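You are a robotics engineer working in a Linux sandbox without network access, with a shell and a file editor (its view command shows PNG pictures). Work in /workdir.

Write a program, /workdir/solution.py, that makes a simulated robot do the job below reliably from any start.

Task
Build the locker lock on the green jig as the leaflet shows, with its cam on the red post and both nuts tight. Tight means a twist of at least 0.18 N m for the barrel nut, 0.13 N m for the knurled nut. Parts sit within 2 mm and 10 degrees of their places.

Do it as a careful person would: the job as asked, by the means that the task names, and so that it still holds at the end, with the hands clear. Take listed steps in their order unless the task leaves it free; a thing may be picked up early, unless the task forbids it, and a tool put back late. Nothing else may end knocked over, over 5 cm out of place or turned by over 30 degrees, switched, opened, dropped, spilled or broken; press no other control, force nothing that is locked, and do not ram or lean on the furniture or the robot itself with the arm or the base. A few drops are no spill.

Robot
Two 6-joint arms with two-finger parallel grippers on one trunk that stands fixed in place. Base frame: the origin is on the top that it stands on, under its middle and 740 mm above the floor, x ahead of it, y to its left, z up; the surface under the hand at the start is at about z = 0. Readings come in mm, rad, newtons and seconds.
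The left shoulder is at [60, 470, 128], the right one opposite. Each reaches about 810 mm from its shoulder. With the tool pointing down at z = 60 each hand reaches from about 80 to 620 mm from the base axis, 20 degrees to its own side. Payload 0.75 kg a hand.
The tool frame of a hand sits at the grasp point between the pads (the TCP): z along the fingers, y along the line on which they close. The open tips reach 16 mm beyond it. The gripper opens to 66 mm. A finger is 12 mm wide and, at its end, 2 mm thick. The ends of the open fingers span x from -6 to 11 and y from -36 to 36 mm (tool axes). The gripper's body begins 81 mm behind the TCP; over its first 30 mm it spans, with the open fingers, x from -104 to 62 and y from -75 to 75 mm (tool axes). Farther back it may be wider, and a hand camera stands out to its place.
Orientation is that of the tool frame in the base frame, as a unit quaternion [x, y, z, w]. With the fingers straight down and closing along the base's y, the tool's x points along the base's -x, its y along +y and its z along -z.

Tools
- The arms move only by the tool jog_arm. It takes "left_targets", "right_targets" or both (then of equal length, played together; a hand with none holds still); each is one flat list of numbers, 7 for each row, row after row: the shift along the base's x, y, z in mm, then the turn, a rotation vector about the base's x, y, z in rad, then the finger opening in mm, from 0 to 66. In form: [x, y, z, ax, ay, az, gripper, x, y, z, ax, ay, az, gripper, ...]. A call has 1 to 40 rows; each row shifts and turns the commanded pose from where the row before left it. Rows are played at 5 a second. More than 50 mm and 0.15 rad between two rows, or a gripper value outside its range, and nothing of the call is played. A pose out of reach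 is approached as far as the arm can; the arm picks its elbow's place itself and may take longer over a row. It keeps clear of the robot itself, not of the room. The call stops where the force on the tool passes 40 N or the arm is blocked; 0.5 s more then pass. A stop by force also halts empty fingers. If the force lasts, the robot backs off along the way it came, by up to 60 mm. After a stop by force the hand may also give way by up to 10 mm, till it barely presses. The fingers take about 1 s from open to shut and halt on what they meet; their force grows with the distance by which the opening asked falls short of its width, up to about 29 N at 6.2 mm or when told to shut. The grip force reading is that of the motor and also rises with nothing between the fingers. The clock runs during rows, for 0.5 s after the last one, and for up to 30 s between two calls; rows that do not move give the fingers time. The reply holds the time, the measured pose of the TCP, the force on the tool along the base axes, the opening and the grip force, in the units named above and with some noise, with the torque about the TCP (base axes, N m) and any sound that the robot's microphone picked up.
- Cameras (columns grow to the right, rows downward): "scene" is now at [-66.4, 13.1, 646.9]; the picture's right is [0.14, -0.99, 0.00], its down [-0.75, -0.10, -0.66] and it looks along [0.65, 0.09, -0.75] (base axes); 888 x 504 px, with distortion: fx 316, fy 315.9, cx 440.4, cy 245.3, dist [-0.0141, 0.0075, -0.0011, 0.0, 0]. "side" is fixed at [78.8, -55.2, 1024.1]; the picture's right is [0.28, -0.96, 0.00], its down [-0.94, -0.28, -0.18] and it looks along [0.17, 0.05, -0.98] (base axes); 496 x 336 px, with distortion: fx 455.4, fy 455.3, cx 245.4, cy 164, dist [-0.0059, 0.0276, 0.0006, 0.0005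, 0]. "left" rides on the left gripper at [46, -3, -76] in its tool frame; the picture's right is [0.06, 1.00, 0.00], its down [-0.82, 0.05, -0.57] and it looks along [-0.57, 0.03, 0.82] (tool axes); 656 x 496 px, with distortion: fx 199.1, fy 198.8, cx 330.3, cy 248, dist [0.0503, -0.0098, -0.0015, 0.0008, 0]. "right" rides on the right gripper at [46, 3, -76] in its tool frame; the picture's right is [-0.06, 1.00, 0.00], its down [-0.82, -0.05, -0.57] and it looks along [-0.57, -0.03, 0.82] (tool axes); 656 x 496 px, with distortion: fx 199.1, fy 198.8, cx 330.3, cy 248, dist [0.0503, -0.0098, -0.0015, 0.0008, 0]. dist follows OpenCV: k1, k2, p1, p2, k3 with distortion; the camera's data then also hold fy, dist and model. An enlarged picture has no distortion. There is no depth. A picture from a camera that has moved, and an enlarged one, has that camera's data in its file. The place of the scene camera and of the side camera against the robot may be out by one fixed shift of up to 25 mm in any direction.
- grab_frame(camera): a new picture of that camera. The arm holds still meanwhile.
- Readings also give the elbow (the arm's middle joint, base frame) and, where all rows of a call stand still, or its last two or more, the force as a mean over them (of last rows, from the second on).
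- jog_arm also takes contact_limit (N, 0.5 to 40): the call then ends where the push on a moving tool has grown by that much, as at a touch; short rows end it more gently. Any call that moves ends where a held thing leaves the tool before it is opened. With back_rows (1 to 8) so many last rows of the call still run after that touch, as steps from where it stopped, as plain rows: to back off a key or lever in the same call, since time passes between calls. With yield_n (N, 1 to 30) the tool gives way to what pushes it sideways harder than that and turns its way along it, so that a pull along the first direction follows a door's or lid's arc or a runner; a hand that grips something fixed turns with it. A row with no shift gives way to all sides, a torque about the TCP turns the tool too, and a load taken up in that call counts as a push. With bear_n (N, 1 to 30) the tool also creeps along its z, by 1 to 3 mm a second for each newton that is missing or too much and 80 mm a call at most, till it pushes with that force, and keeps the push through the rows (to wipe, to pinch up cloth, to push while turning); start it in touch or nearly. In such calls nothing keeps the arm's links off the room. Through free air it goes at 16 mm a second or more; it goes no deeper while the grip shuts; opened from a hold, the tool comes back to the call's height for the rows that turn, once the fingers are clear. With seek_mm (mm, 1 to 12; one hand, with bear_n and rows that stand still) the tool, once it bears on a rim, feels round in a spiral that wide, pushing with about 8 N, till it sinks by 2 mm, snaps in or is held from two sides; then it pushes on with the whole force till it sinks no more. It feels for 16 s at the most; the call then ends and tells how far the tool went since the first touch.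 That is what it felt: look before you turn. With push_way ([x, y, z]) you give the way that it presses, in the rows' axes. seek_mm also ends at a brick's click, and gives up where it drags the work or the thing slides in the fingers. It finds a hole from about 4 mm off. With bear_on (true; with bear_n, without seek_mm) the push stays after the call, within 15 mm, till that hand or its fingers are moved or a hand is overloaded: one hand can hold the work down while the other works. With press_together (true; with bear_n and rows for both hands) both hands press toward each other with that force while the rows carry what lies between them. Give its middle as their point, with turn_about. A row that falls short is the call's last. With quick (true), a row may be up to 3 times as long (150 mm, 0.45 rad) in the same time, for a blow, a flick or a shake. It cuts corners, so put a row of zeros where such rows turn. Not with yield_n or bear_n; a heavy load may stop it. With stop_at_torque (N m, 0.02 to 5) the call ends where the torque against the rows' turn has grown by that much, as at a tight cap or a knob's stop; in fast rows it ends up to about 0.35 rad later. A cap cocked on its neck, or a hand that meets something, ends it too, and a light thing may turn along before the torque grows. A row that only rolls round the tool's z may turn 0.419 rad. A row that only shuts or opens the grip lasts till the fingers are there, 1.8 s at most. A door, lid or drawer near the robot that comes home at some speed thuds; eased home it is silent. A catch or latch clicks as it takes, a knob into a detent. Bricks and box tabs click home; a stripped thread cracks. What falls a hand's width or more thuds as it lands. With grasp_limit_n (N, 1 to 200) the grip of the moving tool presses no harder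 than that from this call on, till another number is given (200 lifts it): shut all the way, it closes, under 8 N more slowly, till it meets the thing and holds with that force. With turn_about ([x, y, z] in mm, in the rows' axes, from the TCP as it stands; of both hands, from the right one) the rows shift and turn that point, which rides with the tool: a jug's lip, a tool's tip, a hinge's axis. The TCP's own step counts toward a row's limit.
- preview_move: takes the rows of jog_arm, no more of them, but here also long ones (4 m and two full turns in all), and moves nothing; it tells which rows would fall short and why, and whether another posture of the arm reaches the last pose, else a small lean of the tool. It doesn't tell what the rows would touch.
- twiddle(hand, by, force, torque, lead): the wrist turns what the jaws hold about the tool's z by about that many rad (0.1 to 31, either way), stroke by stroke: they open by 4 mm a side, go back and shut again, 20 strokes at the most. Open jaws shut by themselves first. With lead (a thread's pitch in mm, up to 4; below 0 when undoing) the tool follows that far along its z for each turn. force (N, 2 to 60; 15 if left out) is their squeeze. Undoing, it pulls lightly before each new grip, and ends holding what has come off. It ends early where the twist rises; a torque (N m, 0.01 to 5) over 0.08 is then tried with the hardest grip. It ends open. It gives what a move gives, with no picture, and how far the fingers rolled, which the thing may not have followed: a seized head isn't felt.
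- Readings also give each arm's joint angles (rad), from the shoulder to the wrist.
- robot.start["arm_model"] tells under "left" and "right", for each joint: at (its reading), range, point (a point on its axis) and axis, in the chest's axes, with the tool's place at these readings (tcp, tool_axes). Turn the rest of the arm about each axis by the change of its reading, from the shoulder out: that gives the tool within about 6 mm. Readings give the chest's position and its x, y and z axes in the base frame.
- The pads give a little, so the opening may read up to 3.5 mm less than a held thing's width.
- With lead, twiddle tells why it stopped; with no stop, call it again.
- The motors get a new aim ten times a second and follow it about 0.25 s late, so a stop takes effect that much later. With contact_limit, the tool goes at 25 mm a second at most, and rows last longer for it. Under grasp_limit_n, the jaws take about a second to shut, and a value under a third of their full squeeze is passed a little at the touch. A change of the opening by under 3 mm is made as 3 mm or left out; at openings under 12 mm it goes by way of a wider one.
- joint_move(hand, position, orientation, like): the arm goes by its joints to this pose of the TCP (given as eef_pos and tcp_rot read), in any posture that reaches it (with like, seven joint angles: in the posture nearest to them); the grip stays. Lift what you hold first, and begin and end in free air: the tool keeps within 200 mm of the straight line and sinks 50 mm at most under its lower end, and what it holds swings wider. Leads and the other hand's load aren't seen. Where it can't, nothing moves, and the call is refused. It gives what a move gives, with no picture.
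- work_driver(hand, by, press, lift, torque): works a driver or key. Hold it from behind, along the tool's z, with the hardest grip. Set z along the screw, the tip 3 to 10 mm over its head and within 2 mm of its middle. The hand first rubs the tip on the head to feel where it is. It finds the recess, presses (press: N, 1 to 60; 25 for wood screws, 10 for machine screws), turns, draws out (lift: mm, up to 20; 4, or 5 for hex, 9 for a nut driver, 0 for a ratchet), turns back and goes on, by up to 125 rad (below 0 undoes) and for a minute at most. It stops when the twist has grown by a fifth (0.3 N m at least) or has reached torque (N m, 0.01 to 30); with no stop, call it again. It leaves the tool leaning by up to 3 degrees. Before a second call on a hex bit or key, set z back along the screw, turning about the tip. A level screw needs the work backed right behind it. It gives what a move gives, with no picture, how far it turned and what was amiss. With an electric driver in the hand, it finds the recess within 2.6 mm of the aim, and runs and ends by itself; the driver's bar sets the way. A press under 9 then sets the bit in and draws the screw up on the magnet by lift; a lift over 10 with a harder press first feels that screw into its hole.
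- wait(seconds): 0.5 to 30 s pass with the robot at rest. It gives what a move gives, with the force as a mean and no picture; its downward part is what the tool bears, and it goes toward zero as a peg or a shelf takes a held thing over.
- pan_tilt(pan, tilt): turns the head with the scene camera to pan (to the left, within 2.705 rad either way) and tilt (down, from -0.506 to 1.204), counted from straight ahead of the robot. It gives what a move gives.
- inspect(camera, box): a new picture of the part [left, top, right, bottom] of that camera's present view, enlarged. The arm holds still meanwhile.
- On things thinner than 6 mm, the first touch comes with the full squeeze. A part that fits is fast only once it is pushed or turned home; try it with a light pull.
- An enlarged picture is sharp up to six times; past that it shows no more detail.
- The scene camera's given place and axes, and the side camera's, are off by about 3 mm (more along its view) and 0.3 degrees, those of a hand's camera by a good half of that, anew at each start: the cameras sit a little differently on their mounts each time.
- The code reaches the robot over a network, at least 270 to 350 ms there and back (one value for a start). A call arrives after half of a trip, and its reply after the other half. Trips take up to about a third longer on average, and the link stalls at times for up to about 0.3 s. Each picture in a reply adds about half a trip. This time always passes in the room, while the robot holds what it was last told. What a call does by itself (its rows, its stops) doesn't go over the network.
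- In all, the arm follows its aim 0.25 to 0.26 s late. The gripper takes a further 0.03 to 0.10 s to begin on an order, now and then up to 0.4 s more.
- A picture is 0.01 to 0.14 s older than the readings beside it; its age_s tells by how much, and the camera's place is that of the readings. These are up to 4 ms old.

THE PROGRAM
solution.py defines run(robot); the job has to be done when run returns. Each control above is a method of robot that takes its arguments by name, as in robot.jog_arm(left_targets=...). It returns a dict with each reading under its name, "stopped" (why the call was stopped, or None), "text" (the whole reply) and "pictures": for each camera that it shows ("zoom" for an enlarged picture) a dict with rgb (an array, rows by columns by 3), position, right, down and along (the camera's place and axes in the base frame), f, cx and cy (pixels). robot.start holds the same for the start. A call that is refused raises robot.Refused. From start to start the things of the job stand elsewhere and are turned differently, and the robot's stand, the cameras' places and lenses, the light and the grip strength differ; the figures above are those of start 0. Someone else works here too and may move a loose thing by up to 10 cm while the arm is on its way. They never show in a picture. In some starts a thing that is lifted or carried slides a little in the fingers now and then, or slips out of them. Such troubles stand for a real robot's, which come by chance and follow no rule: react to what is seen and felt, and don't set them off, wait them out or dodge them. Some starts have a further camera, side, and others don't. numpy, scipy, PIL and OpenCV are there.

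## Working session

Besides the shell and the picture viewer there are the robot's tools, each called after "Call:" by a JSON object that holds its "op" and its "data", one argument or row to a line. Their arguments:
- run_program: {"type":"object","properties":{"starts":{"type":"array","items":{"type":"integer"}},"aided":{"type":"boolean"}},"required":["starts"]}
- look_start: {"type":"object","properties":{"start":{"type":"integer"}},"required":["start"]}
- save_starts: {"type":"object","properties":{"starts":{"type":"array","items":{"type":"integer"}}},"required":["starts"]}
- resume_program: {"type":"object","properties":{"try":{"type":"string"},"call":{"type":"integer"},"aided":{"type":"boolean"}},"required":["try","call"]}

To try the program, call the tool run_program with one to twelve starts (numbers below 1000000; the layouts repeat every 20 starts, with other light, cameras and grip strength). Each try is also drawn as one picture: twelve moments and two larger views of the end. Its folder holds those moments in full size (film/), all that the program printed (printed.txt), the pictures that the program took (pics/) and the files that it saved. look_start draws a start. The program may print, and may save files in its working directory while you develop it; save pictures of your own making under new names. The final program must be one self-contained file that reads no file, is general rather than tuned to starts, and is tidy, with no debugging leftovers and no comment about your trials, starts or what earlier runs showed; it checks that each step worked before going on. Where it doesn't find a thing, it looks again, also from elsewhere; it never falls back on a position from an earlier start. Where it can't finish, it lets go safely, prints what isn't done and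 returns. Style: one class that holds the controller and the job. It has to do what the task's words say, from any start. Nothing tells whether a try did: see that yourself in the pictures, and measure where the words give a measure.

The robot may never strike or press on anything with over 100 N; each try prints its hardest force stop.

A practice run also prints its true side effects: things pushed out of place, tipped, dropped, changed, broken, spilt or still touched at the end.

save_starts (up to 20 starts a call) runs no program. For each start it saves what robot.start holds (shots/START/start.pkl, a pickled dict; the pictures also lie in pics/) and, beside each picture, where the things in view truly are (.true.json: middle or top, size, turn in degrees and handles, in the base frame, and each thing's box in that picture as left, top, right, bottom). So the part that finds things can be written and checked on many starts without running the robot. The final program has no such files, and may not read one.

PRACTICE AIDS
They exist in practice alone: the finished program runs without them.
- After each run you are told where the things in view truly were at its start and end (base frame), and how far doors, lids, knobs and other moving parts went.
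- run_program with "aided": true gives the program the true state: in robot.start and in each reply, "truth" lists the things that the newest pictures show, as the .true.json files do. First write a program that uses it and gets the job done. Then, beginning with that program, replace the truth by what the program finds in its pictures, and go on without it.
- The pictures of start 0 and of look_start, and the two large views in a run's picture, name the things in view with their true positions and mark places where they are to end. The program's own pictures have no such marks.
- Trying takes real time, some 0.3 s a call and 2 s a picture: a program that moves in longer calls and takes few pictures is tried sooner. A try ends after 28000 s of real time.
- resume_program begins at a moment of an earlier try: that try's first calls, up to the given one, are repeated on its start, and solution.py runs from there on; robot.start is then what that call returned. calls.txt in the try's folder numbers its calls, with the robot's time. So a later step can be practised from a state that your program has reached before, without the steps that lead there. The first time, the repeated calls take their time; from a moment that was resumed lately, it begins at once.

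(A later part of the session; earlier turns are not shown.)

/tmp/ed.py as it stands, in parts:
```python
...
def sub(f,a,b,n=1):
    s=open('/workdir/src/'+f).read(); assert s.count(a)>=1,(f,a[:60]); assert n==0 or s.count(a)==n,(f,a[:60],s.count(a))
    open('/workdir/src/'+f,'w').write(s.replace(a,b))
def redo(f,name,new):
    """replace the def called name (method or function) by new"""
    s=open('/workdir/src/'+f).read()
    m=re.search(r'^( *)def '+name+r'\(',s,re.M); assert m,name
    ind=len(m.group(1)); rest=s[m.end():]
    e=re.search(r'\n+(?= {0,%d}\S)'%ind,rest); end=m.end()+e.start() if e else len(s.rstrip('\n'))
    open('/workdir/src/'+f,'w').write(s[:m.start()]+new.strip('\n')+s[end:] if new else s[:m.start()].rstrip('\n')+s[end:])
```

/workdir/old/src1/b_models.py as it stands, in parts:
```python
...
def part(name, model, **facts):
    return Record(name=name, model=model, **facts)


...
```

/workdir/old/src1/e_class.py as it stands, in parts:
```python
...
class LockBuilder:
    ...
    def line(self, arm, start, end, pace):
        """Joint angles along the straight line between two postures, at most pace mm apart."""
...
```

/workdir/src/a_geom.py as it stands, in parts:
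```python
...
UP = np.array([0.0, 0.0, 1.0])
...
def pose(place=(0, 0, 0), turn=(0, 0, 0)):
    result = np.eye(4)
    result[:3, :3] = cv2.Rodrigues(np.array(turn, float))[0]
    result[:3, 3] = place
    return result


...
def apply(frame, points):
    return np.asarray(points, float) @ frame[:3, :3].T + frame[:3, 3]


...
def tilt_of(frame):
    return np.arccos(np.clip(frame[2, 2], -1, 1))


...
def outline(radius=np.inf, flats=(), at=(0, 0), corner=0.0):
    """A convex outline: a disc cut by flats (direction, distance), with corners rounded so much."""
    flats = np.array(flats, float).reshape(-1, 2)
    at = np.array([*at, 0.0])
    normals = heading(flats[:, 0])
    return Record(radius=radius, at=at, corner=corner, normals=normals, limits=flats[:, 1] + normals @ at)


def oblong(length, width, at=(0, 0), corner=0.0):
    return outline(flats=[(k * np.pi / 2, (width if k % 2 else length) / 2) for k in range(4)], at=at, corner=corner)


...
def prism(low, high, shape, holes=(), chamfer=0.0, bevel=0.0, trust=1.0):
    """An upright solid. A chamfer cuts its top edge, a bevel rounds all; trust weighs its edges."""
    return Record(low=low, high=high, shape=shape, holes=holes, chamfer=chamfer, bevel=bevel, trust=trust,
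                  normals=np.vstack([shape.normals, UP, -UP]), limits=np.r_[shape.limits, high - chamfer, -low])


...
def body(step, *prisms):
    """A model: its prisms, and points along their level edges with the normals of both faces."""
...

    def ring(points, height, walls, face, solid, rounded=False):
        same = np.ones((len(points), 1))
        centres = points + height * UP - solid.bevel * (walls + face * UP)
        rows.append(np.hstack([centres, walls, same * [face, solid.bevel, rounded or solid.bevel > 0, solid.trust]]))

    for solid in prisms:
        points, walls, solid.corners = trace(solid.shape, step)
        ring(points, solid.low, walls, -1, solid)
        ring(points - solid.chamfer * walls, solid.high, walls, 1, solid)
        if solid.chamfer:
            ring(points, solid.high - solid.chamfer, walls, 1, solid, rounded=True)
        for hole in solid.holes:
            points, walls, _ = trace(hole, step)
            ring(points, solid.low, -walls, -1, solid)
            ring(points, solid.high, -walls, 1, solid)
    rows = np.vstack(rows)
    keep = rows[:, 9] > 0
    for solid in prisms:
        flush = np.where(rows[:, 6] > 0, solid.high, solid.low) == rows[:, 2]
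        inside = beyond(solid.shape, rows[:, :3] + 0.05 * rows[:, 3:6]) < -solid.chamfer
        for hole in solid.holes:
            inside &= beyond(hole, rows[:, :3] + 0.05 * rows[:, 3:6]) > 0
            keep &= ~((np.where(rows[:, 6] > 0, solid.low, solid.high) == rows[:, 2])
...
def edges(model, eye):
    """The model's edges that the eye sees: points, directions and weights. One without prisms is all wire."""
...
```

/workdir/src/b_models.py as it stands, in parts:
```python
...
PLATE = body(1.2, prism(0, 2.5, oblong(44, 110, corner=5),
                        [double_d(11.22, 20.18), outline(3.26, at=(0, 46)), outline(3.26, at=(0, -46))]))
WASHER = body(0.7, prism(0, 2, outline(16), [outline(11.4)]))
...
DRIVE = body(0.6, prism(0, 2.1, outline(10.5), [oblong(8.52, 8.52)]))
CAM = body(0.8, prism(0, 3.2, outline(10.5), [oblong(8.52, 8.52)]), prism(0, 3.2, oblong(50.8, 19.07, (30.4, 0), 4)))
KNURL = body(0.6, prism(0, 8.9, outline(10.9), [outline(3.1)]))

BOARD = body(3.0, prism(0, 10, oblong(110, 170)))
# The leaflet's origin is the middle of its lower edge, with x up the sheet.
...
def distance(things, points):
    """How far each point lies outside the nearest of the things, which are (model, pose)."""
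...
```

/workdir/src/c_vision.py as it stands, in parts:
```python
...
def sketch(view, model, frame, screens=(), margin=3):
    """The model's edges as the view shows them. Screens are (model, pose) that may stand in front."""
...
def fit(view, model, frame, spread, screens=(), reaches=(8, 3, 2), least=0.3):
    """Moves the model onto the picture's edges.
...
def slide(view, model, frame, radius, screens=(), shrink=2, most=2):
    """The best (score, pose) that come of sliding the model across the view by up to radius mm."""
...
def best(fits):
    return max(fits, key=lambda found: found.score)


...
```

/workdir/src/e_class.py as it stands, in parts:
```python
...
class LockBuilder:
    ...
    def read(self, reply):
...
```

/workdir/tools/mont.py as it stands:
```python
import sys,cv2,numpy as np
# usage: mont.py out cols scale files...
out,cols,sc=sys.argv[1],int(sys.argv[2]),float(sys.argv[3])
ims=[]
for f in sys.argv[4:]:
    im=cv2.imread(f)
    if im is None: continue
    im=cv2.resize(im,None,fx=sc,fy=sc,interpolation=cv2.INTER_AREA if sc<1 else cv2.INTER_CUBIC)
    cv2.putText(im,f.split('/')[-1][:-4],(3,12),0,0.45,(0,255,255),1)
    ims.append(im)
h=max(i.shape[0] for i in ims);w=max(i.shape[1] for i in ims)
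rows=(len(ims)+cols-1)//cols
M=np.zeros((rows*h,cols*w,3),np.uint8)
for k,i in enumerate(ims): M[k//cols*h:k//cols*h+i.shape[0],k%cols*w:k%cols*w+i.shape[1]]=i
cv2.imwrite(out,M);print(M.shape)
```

```bash
cd /workdir && cat tools/debug.py tools/build.py tools/ed.py tools/off.py; cat tools/g; cat /tmp/t.py
```

```text
import time,pickle
_log=open('debug.txt','w'); _n=[0]
np.set_printoptions(suppress=True,linewidth=250,precision=2)
def dbg(*a):
    print(f'[{SPY[0].n if SPY else 0}]',*[f'{x:.2f}' if isinstance(x,(float,np.floating)) else x for x in a],file=_log,flush=True)
SPY=[]
def show(T): return f"{T[:3,3].round(2)} yaw {yaw_of(T)/DEG:.1f} lean {(T[:2,2]/DEG).round(1)}"
def d6(g): return np.r_[g[:3],g[3:]/DEG].round(2)
def said(r): return ' | '.join(l for l in r['text'].split('\n') if not l.startswith(('left_','right_','clock','chest','head pan','left joints','right joints','truth','stops so far','hardest press')))[:300]
def snap(name,view,items,screens=()):
    im=(255*(np.clip(view.image,0,255)[:,:,::-1]/255)**.7).astype(np.uint8).copy()
    for (m,T),col in zip(items,[(0,255,0),(255,0,255),(0,255,255),(255,255,0),(0,0,255)]*5):
        for p in sketch(view,m,T,[s for s in screens if s[0] is not m]).pixels: cv2.circle(im,tuple(int(a) for a in np.round(p*16)),12,col,-1,cv2.LINE_AA,4)
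    cv2.imwrite(f'o{SPY[0].n:04d}_{name.replace(" ","_")}.jpg',im)
class Spy:
    def __init__(s,robot):
        s._r=robot; s.start=robot.start; s.Refused=robot.Refused; s.log=[('start',{},{k:v for k,v in robot.start.items() if k!='pictures'},0)]; s.truth={t['name']:t for t in robot.start.get('truth') or []}; s.n=0; s.t0=time.time(); s.real=0; SPY.append(s); s.last=robot.start
    def __getattr__(s,name):
        f=getattr(s._r,name)
        def g(**k):
            t=time.time(); s.n+=1; r=f(**k); s.real+=time.time()-t
            s.log.append((name,k,{a:b for a,b in r.items() if a!='pictures'},time.time()-t))
            if 'clock' in r: s.last=r
            if isinstance(r.get('truth'),list): s.truth.update({t['name']:t for t in r['truth']})
            return r
        return g
    def save(s): pickle.dump(s.log,open('log.pkl','wb')); dbg('calls',s.n,'real',round(time.time()-s.t0),'in robot',round(s.real))
NAMES=dict(zip([p.name for p in PARTS],['locker plug','threaded barrel','door plate','large washer','barrel nut','drive washer','locking cam','knurled nut']))
def off(b,part,T):
    t=b.robot.truth.get(NAMES[part.name])
    if not t or not b.stand: return f'at {apply(T,part.middle).round()} tilt {tilt_of(T)/DEG:.0f}'
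    e=apply(T,part.middle)-apply(b.stand[0][1],t['centre'])
    return f"off {e.round(1)} tilt {tilt_of(T)/DEG:.0f}/{t.get('tilt',0)} yaw {yaw_of(T)/DEG:.0f}/{t['yaw']}"+(' WRONG' if norm(e[:2])>15 else '')
def dump(b,name):
    pickle.dump({k:({n:Record(**{**vars(c),'image':None}) for n,c in v.items()} if k=='cameras' else v) for k,v in vars(b).items() if k!='robot'},open(name+'.pkl','wb')); dbg('DUMP',name,'clock',b.robot.last['clock'])
def yaws(b,part): return [b.robot.truth.get(n,{}).get('yaw') for n in (NAMES[part.name],'locker plug','threaded barrel','drive washer','locking cam')]
import os,traceback
START=int(os.getcwd().split('start')[-1]) if 'start' in os.getcwd() else -1
FLAGS=open('/workdir/flags').read().split()
def trouble_dump(b,t):
    dump(b,f't{b.robot.n}')
    if not isinstance(t,RuntimeError): dbg(traceback.format_exc())
    _n[0]+=1
    if _n[0]>9: raise KeyboardInterrupt('too many troubles')
def extra(b,arm,part):
    if 'search' in FLAGS:
        keep=dict(b.lying)
        for p in PARTS[len(b.fitted)-1:len(b.fitted)+1]: b.search_lock(arm,p)
        b.lying=keep
if f'strip{START}' in FLAGS: PARTS[7].torque=0.8
"""build.py [experiment.py]  -> debug build ; build.py final -> clean build"""
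import sys,glob,re
src=''.join(open(f).read() for f in sorted(glob.glob('/workdir/src/*.py')))
if sys.argv[1:2]==['final']:
    out=''.join(l for l in src.splitlines(True) if not l.rstrip().endswith('#D'))
else:
    out=src+'\n\n'+open('/workdir/tools/debug.py').read()+'\n'+(open(sys.argv[1]).read() if sys.argv[1:] else 'def job(robot): LockBuilder(robot).run()\n')+'''
def run(robot):
    robot=Spy(robot)
    try: job(robot)
    except BaseException:
        import traceback; dbg(traceback.format_exc()); print('END:',traceback.format_exc().splitlines()[-1][:150])
    finally: robot.save()
'''
compile(out,'solution.py','exec'); open('/workdir/solution.py','w').write(out); print(len(out.splitlines()),'lines')

import symtable,builtins
top=symtable.symtable(out,'s','exec'); G={x.get_name() for x in top.get_symbols() if x.is_assigned() or x.is_imported()}|set(dir(builtins))
def walk(t):
    for x in t.get_symbols():
        if x.is_global() and x.is_referenced() and x.get_name() not in G: print('UNDEFINED',x.get_name(),'in',t.get_name())
    for c in t.get_children(): walk(c)
walk(top)
for m in set(re.findall(r'self\.(\w+)\(',out)):
    if f'def {m}(' not in out: print('NO METHOD',m)
for m in re.findall(r'def (\w+)\(',src):
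    if len(re.findall(r'\b'+m+r'\b',src))<2 and m!='__init__': print('UNUSED',m)

import os,tempfile,pickle,runpy
if len(sys.argv)==1 or sys.argv[1]=='final':
    os.chdir(tempfile.mkdtemp())
    class R:
        start=pickle.load(open('/workdir/shots/0/start.pkl','rb')); n=0
        class Refused(Exception): pass
        def __getattr__(s,n):
            def f(**k):
                R.n+=1
                if R.n>5: raise KeyboardInterrupt('smoke ok')
                return {'stopped':None,'text':'',**R.start}
            return f
    try: runpy.run_path('/workdir/solution.py')['run'](R())
    except KeyboardInterrupt as e: print(e)
import re
def sub(f,a,b,n=1):
    s=open('/workdir/src/'+f).read(); assert s.count(a)>=1,(f,a[:60]); assert n==0 or s.count(a)==n,(f,a[:60],s.count(a))
    open('/workdir/src/'+f,'w').write(s.replace(a,b))
def redo(f,name,new):
    """replace the def called name (method or function) by new"""
    s=open('/workdir/src/'+f).read()
    m=re.search(r'^( *)def '+name+r'\(',s,re.M); assert m,name
    ind=len(m.group(1)); rest=s[m.end():]
    e=re.search(r'\n+(?= {0,%d}\S)'%ind,rest); end=m.end()+e.start() if e else len(s.rstrip('\n'))
    open('/workdir/src/'+f,'w').write(s[:m.start()]+new.strip('\n')+s[end:] if new else s[:m.start()].rstrip('\n')+s[end:])
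"""offline access to the builder: b=state(run,name); at(b,L,call)"""
import sys,glob,pickle,os
import numpy as np
np.set_printoptions(suppress=True,linewidth=220,precision=2)
_src=''.join(l for f in sorted(glob.glob('/workdir/src/*.py')) for l in open(f) if not l.rstrip().endswith('#D'))
open('/tmp/off_src.py','w').write(_src); exec(compile(_src,'/tmp/off_src.py','exec'),globals())
exec(open('/workdir/exp/common.py').read(),globals())
def log(run): return pickle.load(open(f'/workdir/runs/{run}/log.pkl','rb'))
def at(b,L,i):
    while 'left_eef_pos' not in L[i][2]: i-=1
    b.read(L[i][2])
def show(T): return f"{T[:3,3].round(1)} yaw {yaw_of(T)/DEG:.1f} lean {(T[:2,2]/DEG).round(1)}"
def d6(g): return np.r_[g[:3],g[3:]/DEG].round(2)
import json,cv2
def load(path):
    path=path.replace('.png','').replace('.json','')
    c=json.load(open(path+'.json')); c['rgb']=cv2.imread(path+'.png')[:,:,::-1]; return make_view(c)
def zooms(run,L):
    """call number -> picture file"""
    F=sorted(glob.glob(f'/workdir/runs/{run}/pics/*_zoom.png'),key=lambda f:int(os.path.basename(f).split('_')[0]))
    return dict(zip([i for i,l in enumerate(L) if l[0]=='inspect'],F))
def view_at(b,L,Z,i):
    at(b,L,i); cam=L[i][1]['camera']; arm=next((a for a in b.arms if a.hand==cam),None)
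    v=load(Z[i]); v.frame=b.tool(arm)@arm.mount if arm else b.scene_base@b.head
    return v,arm
_d=open('/workdir/tools/dev.py').read(); exec(_d[_d.index('def draw'):_d.index('def show')])
#!/bin/bash
# g run from to [all] : debug lines between two call numbers
d=$(ls -d /workdir/runs/$1 | tail -1)
if [ -z "$4" ]; then F='\]   (glide|steer|sink|travel|cand)|sight|board|leaflet|calibrated|\] jig|aside \[0. 0. 1.\]'; else F='zzzz'; fi
awk -F'[][]' -v a=$2 -v b=$3 '$2+0>=a && $2+0<=b' $d/debug.txt | grep -vE "$F" | sed -E 's/ +/ /g; s/\[ /[/g; s/ \]/]/g; s/([0-9]\.[0-9])[0-9]([] ])/\1\2/2g' | cut -c1-190
exec(open('/workdir/tools/off.py').read())
import time,re
g=make_grip(PARTS[1],0,50*DEG); print('lowest',apply(inv(g),finger_points(20))[:,2].min(),[len(p.askew) for p in PARTS])
ims=[]
for run,part,name in (('024_start2',PARTS[2],'door_plate'),('024_start7',PARTS[6],'cam')):
    L=log(run); Z=zooms(run,L); b=restore(None,run+'/'+name); b.lying.pop(part.name); n=0; on=False
    for l in open(f'/workdir/runs/{run}/debug.txt'):
        on|='left the tool' in l
        m=re.match(r'\[(\d+)\] (look|search lock) '+part.name+r' ([\d.]+) .*?\[([^]]*)\] yaw (\S+) lean \[[^]]*\] (\[[^]]*\])?',l)
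        if on and m and int(m[1]) in Z and n<6:
            n+=1; v,arm=view_at(b,L,Z,int(m[1])); t=time.time()
            if m[2]=='look': r=recognise(v,part,pose(np.array(m[4].split(),float)-np.array(m[6][1:-1].split(),float),(0,0,float(m[5])*DEG)),18,b.screens(arm)+b.boards,(-8,0,8))
            else: r=recognise(v,part,rise(part.entry),12,b.screens(arm),np.arange(part.seat,STUD+2,7)-part.entry)
            print(m[1],m[2],m[3],'->',round(r.score,2),show(r.pose),round(time.time()-t,1)); ims.append(draw(v,[(part.model,r.pose)],b.screens(arm),20,220))
mont(ims,6,'/tmp/m.jpg')
```

```bash
cd /workdir && cat exp/common.py; ls exp; for d in runs/0{19,20,21,22,23,24}_*; do grep -H -B6 "left the tool" $d/debug.txt | grep -E "SAID|width|lock|again|travel" | cut -c1-200; done | sed 's#runs/##; s#/debug.txt##'
```

```text
def restore(robot,path):
    b=LockBuilder.__new__(LockBuilder); vars(b).update(pickle.load(open('/workdir/runs/'+path+'.pkl','rb'))); b.robot=robot; b.upset=False
    for a in b.arms:
        if a.part: a.part=[p for p in PARTS if p.name==a.part.name][0]
    b.fitted=[(p.model,T) for p,(_,T) in zip(PARTS,b.fitted)]
    if robot: b.read(robot.start)
    return b
common.py
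e1.py
e2.py
e3.py
e4.py
e5.py
e6.py
prev.py
019_start16-[456] again knurled nut 0.62 [ 0.2  -0.1  53.59] yaw 150.2 lean [-0.8 -0.7] [ 0.2  -0.1  -0.31  0.66 -0.75  0.  ]
019_start16:[461] SAID stopped in row 38 (right hand): the held thing left the tool; the commanded pose is now the measured one
021_start12-[211] width 43.20 [-1.71  1.24 -0.97 -0.88 -0.86  0.42]
021_start12:[212] SAID stopped in row 8 (left hand): the held thing left the tool; the commanded pose is now the measured one
021_start3-[238] width 43.00 [-1.85  1.2  -1.1  -0.78 -0.93  0.39]
021_start3-[240] again door plate 0.85 [-36.99 211.68  58.32] yaw 3.5 lean [-0.3 -0. ] [-0.07 -0.25  0.11 -0.02 -0.27  0.54]
021_start3-[240]   travel left 1 0.10 9.21
021_start3:[241] SAID stopped in row 7 (left hand): the held thing left the tool; the commanded pose is now the measured one
021_start9-[238] width 30.00 [ 0.5   0.78 -0.41 -0.25 -0.5  -0.51]
021_start9-[240] again large washer 0.83 [ -95.54 -105.58   56.98] yaw -0.1 lean [-0.1  0.1] [-0.21  0.39  0.37  0.03 -0.14  0.  ]
021_start9-[240]   travel right 3 0.00 11.38
021_start9:[241] SAID stopped in row 11 (right hand): the held thing left the tool; the commanded pose is now the measured one
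024_start2-[167] again door plate 0.82 [-74.67 207.22  57.82] yaw 2.1 lean [-0.4  0.2] [-0.06  0.08 -0.11  0.1  -0.34  0.  ]
024_start2-[167]   travel left 1 0.01 11.15
024_start2-[169] lock 0.78 [-0.2  -0.01 30.9 ] yaw -178.4 lean [-0.1  0. ]
024_start2:[170] SAID stopped in row 4 (left hand): the held thing left the tool; the commanded pose is now the measured one
024_start7-[359] width 17.90 [-1.1   1.42  0.56 -1.14 -1.45  0.38]
024_start7:[360] SAID stopped in row 6 (right hand): the held thing left the tool; the commanded pose is now the measured one
024_start9-[94] width 15.00 [ 3.49  0.5   3.28  0.7   0.06 -0.43]
024_start9-[96] again plug 0.60 [  4.22 315.87  49.27] yaw 139.4 lean [-32.   46.5] [ 0.68 -1.02  0.34 -0.78  0.03 -0.66]
024_start9-[96]   travel left 1 0.00 28.37
024_start9:[97] SAID stopped in row 11 (left hand): the held thing left the tool; the commanded pose is now the measured onegrep: runs/020_*/debug.txt: No such file or directory
```

```bash
cd /workdir && cp -r src old/src4 && cat > /tmp/e.py <<'EOF'
exec(open('/workdir/tools/ed.py').read())
redo('c_vision.py','search','''
def search(view, model, guesses, radius, spread, screens=(), shrink=2, tries=4, least=0.3, judge=lambda frame: 1.0):
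    """The best fit that starts from any of the guessed poses, each slid by up to radius mm.

    judge tells how likely a pose is (0 to 1), whatever the picture shows.
    """
    starts = [start for guess in guesses for start in slide(view, model, guess, radius, screens, shrink)]
    starts = sorted(starts, key=lambda start: -start[0])[:12 * tries]
    starts = sorted(starts, key=lambda start: -start[0] * judge(start[1]))[:tries]
    fits = [fit(view, model, frame, spread, screens, (4 * shrink, 4, 2), least) for _, frame in starts]
    return best([Record(pose=guesses[0], score=0.0)]
                + [Record(pose=found.pose, score=found.score * judge(found.pose)) for found in fits])
''')
redo('c_vision.py','recognise','''
def recognise(view, part, place, radius, screens, heights=(0,), unsure=6.0):
    """The best fit of the part near the place, level or not. Its height is unsure by so many mm."""
    def judge(frame):
        """Doubts a pose that is sunk into other things, or of which little can be seen."""
        sunk = max(-distance(screens, apply(frame, part.points)).min() - 3, 0)
        return np.sqrt(min(sketch(view, part.model, frame, screens).share / 0.7, 1)) / (1 + (sunk / 6) ** 2)

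    def attempt(attitudes, rises, lean, shrink):
        guesses = [pose(apply(place - attitude, part.middle) + up * UP) @ attitude
                   for attitude in attitudes for up in rises]
        spread = (9, 9, unsure, lean, lean, 0.15)
        found = search(view, part.model, guesses, radius, spread, screens, shrink, 4 * shrink, judge=judge)
        found = best(fit(view, part.model, found.pose @ turn, spread, screens, (5, 3, 2)) for turn in part.level[:12])
        return Record(pose=found.pose, score=found.score * judge(found.pose))

    level = attempt(part.level, heights, 0.003, 2)
    if level.score > 0.8:
        return level
    askew = attempt([place] + [level.pose @ attitude for attitude in part.askew],
                    heights if part.size > 25 else (0,), 0.15, 3)
    if part.flips and askew.pose[2, 2] < 0:
        askew.pose = askew.pose @ pose((0, 0, part.model.height), (np.pi, 0, 0))
    return askew if askew.score > level.score + 0.05 and tilt_of(askew.pose) > 0.06 else level
''')
EOF
python /tmp/e.py && python /tmp/t.py
```

```text
lowest 5.330577509641245 [160, 208, 216, 72, 128, 144, 216, 56]
175 search lock 0.68 -> 0.75 [-2.8 -0.2 43.1] yaw 178.3 lean [-35.8  -0.1] 8.5
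177 search lock 0.63 -> 0.67 [-0.2  1.4 31.6] yaw 178.4 lean [-20.2  -0.7] 8.7
179 look 0.64 -> 0.68 [-3.3 -0.1 42.9] yaw -1.8 lean [-35.9  -0.1] 6.5
184 search lock 0.64 -> 0.76 [-3.1 -0.3 43.2] yaw 178.3 lean [-35.6  -0.1] 8.6
186 search lock 0.67 -> 0.58 [ 0.4  1.6 29.6] yaw -1.4 lean [-0.  -0.1] 8.7
188 look 0.54 -> 0.7 [-2.9 -0.1 43.2] yaw -1.7 lean [-35.8  -0.1] 6.4
378 look 0.50 -> 0.66 [-105.9 -286.8    2.7] yaw 55.9 lean [-46.7 -22.2] 5.9
380 look 0.51 -> 0.64 [  -8.7 -258.5   20.6] yaw -154.5 lean [-3.9 26.6] 5.8
383 look 0.54 -> 0.89 [ -78.7 -286.5   16.8] yaw 24.6 lean [ 12.4 -25.8] 5.8
414 look 0.37 -> 0.91 [ -80.1 -286.5   15.8] yaw 24.7 lean [ 12.4 -25.7] 5.9
436 look 0.49 -> 0.88 [ -78.6 -286.5   16.5] yaw 24.6 lean [ 12.3 -25.8] 5.9
505 look 0.37 -> 0.91 [ -80.  -286.3   15.8] yaw 24.7 lean [ 12.3 -25.8] 6.1
```

View /tmp/m.jpg

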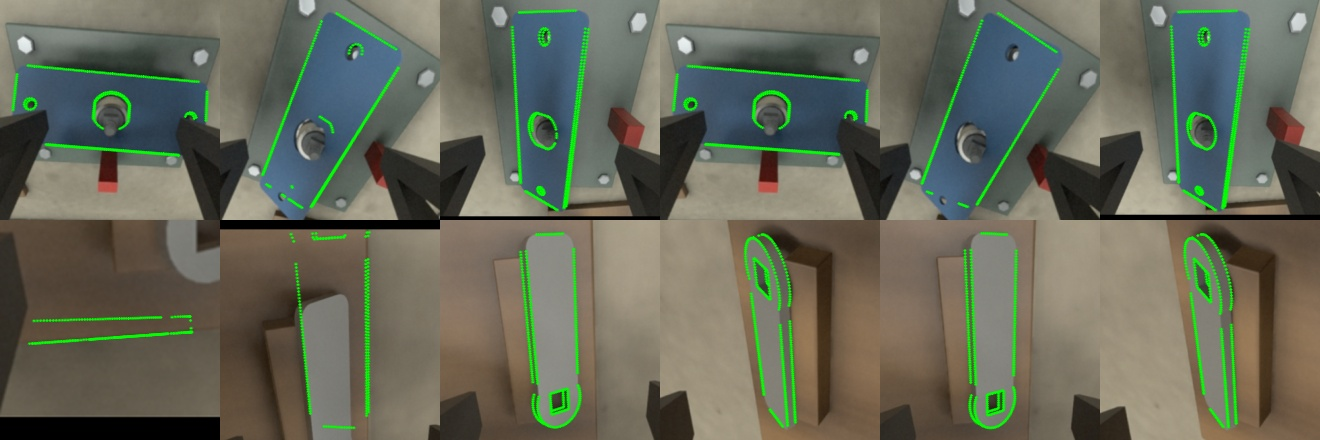

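```bash
cd /workdir && cat > /tmp/e.py <<'EOF'
exec(open('/workdir/tools/ed.py').read())
sub('a_geom.py','a bevel rounds all; trust weighs its edges.','a bevel rounds all; trust weighs its outer edges.')
sub('a_geom.py','def ring(points, height, walls, face, solid, rounded=False):','def ring(points, height, walls, face, solid, trust, rounded=False):')
sub('a_geom.py','solid.bevel > 0, solid.trust]','solid.bevel > 0, trust]')
sub('a_geom.py','walls, -1, solid)\n        ring(points - solid.chamfer * walls, solid.high, walls, 1, solid)','walls, -1, solid, solid.trust)\n        ring(points - solid.chamfer * walls, solid.high, walls, 1, solid, solid.trust)')
sub('a_geom.py','walls, 1, solid, rounded=True)','walls, 1, solid, solid.trust, rounded=True)')
sub('a_geom.py','-walls, -1, solid)','-walls, -1, solid, 1.0)')
sub('a_geom.py','-walls, 1, solid)','-walls, 1, solid, 1.0)')
sub('b_models.py','outline(3.26, at=(0, -46))]))','outline(3.26, at=(0, -46))], trust=0.45))')
sub('b_models.py','CAM = body(0.8, prism(0, 3.2, outline(10.5), [oblong(8.52, 8.52)]), prism(0, 3.2, oblong(50.8, 19.07, (30.4, 0), 4)))','''CAM = body(
    0.8,
    prism(0, 3.2, outline(10.5), [oblong(8.52, 8.52)]),
    prism(0, 3.2, oblong(50.8, 19.07, (30.4, 0), 4), trust=0.45))''')
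EOF
python /tmp/e.py && python /tmp/t.py
python - <<'EOF'
import re,glob,collections,numpy as np
D=collections.defaultdict(list)
for f in glob.glob('/workdir/runs/024_*/debug.txt'):
    for l in open(f):
        m=re.match(r'\[\d+\] look (.*?) ([\d.]+) like ([\d.]+)',l)
        if m and 'WRONG' not in l: D[m[1]].append((float(m[2]),float(m[3])))
for k,v in D.items():
    v=np.array(v); print(k,len(v),'score',np.quantile(v[:,0],[0,.1,.5]).round(2),'like',np.quantile(v[:,1],[0,.1,.25,.5]).round(2))
EOF
```

```text
lowest 5.330577509641245 [160, 208, 216, 72, 128, 144, 216, 56]
175 search lock 0.68 -> 0.7 [-2.8 -0.2 43.1] yaw 178.3 lean [-35.7  -0.1] 8.8
177 search lock 0.63 -> 0.67 [-2.9 -0.1 43.3] yaw -1.7 lean [-35.8  -0. ] 9.0
179 look 0.64 -> 0.69 [-3.3 -0.1 42.8] yaw -1.8 lean [-35.8  -0. ] 6.8
184 search lock 0.64 -> 0.72 [-3.1 -0.3 43.2] yaw 178.3 lean [-35.6  -0.1] 9.2
186 search lock 0.67 -> 0.66 [-3.  -0.1 43.3] yaw 178.3 lean [-35.7   0. ] 8.7
188 look 0.54 -> 0.7 [-2.9 -0.1 43.2] yaw -1.7 lean [-35.8  -0. ] 6.5
378 look 0.50 -> 0.63 [ -85.9 -284.3   42.6] yaw -137.2 lean [-46.6 -22.4] 5.8
380 look 0.51 -> 0.62 [ -42.4 -268.    59. ] yaw 130.3 lean [ 23.6 -50.3] 5.8
383 look 0.54 -> 0.87 [ -78.7 -286.6   16.8] yaw 24.6 lean [ 12.3 -25.8] 6.1
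414 look 0.37 -> 0.9 [ -80.1 -286.5   15.9] yaw 24.7 lean [ 12.4 -25.7] 6.3
436 look 0.49 -> 0.86 [ -78.6 -286.6   16.4] yaw 24.7 lean [ 12.3 -25.8] 6.1
505 look 0.37 -> 0.9 [ -80.1 -286.3   15.9] yaw 24.7 lean [ 12.3 -25.8] 6.4
plug 12 score [0.57 0.6  0.64] like [0.31 0.36 0.56 0.7 ]
barrel 30 score [0.59 0.61 0.66] like [0.82 0.9  0.92 0.94]
door plate 19 score [0.54 0.63 0.82] like [0.91 0.93 0.94 0.99]
large washer 10 score [0.58 0.63 0.78] like [0.81 0.83 0.84 0.85]
barrel nut 8 score [0.82 0.83 0.88] like [0.94 0.95 0.96 0.96]
drive washer 8 score [0.75 0.76 0.77] like [0.95 0.96 0.97 0.98]
cam 14 score [0.37 0.41 0.83] like [0.96 0.97 0.98 0.99]
knurled nut 12 score [0.58 0.63 0.68] like [0.99 0.99 1.   1.  ]
```

```bash
cd /workdir && cat > /tmp/e.py <<'EOF'
exec(open('/workdir/tools/ed.py').read())
sub('c_vision.py','''        """Doubts a pose that is sunk into other things, or of which little can be seen."""
        sunk = max(-distance(screens, apply(frame, part.points)).min() - 3, 0)
        return np.sqrt(min(sketch(view, part.model, frame, screens).share / 0.7, 1)) / (1 + (sunk / 6) ** 2)
''','''        """Doubts a pose that is sunk into other things, mostly hidden, or seen as little more than a line."""
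        drawn = sketch(view, part.model, frame, screens)
        variety = np.linalg.eigvalsh(drawn.across.T * drawn.weights @ drawn.across)[0] / (drawn.weights.sum() + 1)
        sunk = max(-distance(screens, apply(frame, part.points)).min() - 3, 0)
        return np.sqrt(np.clip((drawn.share / 0.7, variety / 0.22), 0, 1).prod()) / (1 + (sunk / 6) ** 2)
''')
EOF
python /tmp/e.py && python /tmp/t.py | tail -6
grep -h "search lock" runs/024_start{0,1,6,8,9,10,11}/debug.txt | awk '{$1="";print}' | sed -E 's/ +/ /g' | python -c "
import sys,re,collections,numpy as np
D=collections.defaultdict(list)
for l in sys.stdin:
    m=re.match(r' search lock (.*?) ([\d.]+) ([\d.]+) ',l); D[m[1],'WRONG' in l].append((float(m[2]),float(m[3])))
for k in sorted(D): print(k,D[k])
"; python tools/mont.py /tmp/m.jpg 6 0.33 $(for s in 0 1 6 8 9 10; do ls runs/024_start$s/o*_search.jpg | head -1; done) $(for s in 0 1 6 8 9 10; do ls runs/024_start$s/o*_look.jpg | head -1; done)
```

```text
378 look 0.50 -> 0.23 [ -74.2 -287.2   28.7] yaw -151.4 lean [ 0. -0.] 6.1
380 look 0.51 -> 0.49 [  -8.7 -258.5   20.7] yaw -154.5 lean [-4.1 26.5] 5.3
383 look 0.54 -> 0.87 [ -78.7 -286.6   16.8] yaw 24.6 lean [ 12.3 -25.8] 5.4
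414 look 0.37 -> 0.69 [ -80.1 -286.5   15.9] yaw 24.7 lean [ 12.4 -25.7] 5.6
436 look 0.49 -> 0.86 [ -78.6 -286.6   16.4] yaw 24.7 lean [ 12.3 -25.8] 5.2
505 look 0.37 -> 0.68 [ -80.1 -286.3   15.9] yaw 24.7 lean [ 12.3 -25.8] 5.2
('barrel', False) [(0.69, 0.96), (0.69, 0.97), (0.67, 0.97), (0.65, 0.95), (0.67, 0.93), (0.67, 0.96), (0.71, 0.97)]
('barrel', True) [(0.3, 0.05), (0.32, 0.13), (0.29, 0.05), (0.26, 0.16), (0.27, 0.07), (0.31, 0.17), (0.24, 0.04), (0.31, 0.19), (0.23, 0.05), (0.31, 0.2), (0.27, 0.05), (0.3, 0.17), (0.35, 0.09), (0.33, 0.13)]
('barrel nut', False) [(0.79, 0.97), (0.82, 0.95), (0.79, 0.98), (0.73, 0.97), (0.82, 0.95), (0.83, 0.97), (0.8, 0.99)]
('barrel nut', True) [(0.28, 0.0), (0.33, 0.0), (0.32, 0.0), (0.32, 0.0), (0.34, 0.0), (0.37, 0.0), (0.34, 0.0), (0.31, 0.0), (0.32, 0.0), (0.34, 0.0), (0.35, 0.0), (0.34, 0.0), (0.32, 0.0), (0.32, 0.0)]
('cam', False) [(0.74, 0.99), (0.78, 0.99), (0.74, 0.99), (0.71, 0.98), (0.77, 0.98), (0.8, 0.97), (0.75, 0.99)]
('cam', True) [(0.41, 0.0), (0.48, 0.57), (0.43, 0.0), (0.46, 0.16), (0.36, 0.0), (0.45, 0.27), (0.39, 0.0), (0.43, 0.15), (0.42, 0.0), (0.47, 0.17), (0.46, 0.0), (0.49, 0.33), (0.42, 0.67), (0.48, 0.15)]
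('door plate', False) [(0.68, 0.99), (0.73, 0.99), (0.67, 0.99), (0.66, 0.99), (0.69, 0.99), (0.68, 0.99), (0.74, 1.0)]
('door plate', True) [(0.29, 0.24), (0.41, 0.27), (0.28, 0.21), (0.29, 0.24), (0.36, 0.19), (0.28, 0.23), (0.3, 0.2), (0.26, 0.23), (0.32, 0.18), (0.29, 0.19), (0.26, 0.22), (0.21, 0.25), (0.28, 0.21), (0.22, 0.21)]
('drive washer', False) [(0.81, 0.91), (0.85, 0.84), (0.79, 0.91), (0.73, 0.92), (0.8, 0.8), (0.86, 0.81), (0.77, 0.92)]
('drive washer', True) [(0.58, 0.09), (0.69, 0.08), (0.6, 0.04), (0.74, 0.14), (0.59, 0.05), (0.6, 0.15), (0.64, 0.03), (0.53, 0.18), (0.63, 0.03), (0.71, 0.03), (0.62, 0.03), (0.73, 0.09), (0.61, 0.07), (0.76, 0.06)]
('knurled nut', False) [(0.59, 1.0), (0.56, 1.0), (0.51, 1.0), (0.55, 1.0), (0.56, 0.99), (0.57, 1.0), (0.54, 1.0)]
('knurled nut', True) [(0.39, 0.0), (0.44, 0.0), (0.5, 0.0), (0.49, 0.02), (0.41, 0.04), (0.6, 0.0), (0.5, 0.02), (0.59, 0.0), (0.53, 0.08), (0.62, 0.0), (0.57, 0.0), (0.73, 0.0), (0.44, 0.01), (0.45, 0.0)]
('large washer', False) [(0.68, 0.83), (0.72, 0.84), (0.65, 0.95), (0.63, 0.91), (0.72, 0.86), (0.75, 0.81), (0.68, 0.86)]
('large washer', True) [(0.28, 0.0), (0.23, 0.0), (0.23, 0.0), (0.35, 0.0), (0.27, 0.0), (0.37, 0.0), (0.25, 0.0), (0.36, 0.0), (0.27, 0.0), (0.25, 0.0), (0.27, 0.0), (0.27, 0.0), (0.28, 0.0), (0.26, 0.0)]
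('plug', False) [(0.64, 0.36), (0.66, 0.26), (0.72, 0.42), (0.58, 0.23), (0.64, 0.64), (0.59, 0.3), (0.59, 0.71), (0.63, 0.26), (0.65, 0.68), (0.61, 0.25), (0.66, 0.48), (0.69, 0.29)]
(332, 1296, 3)
```

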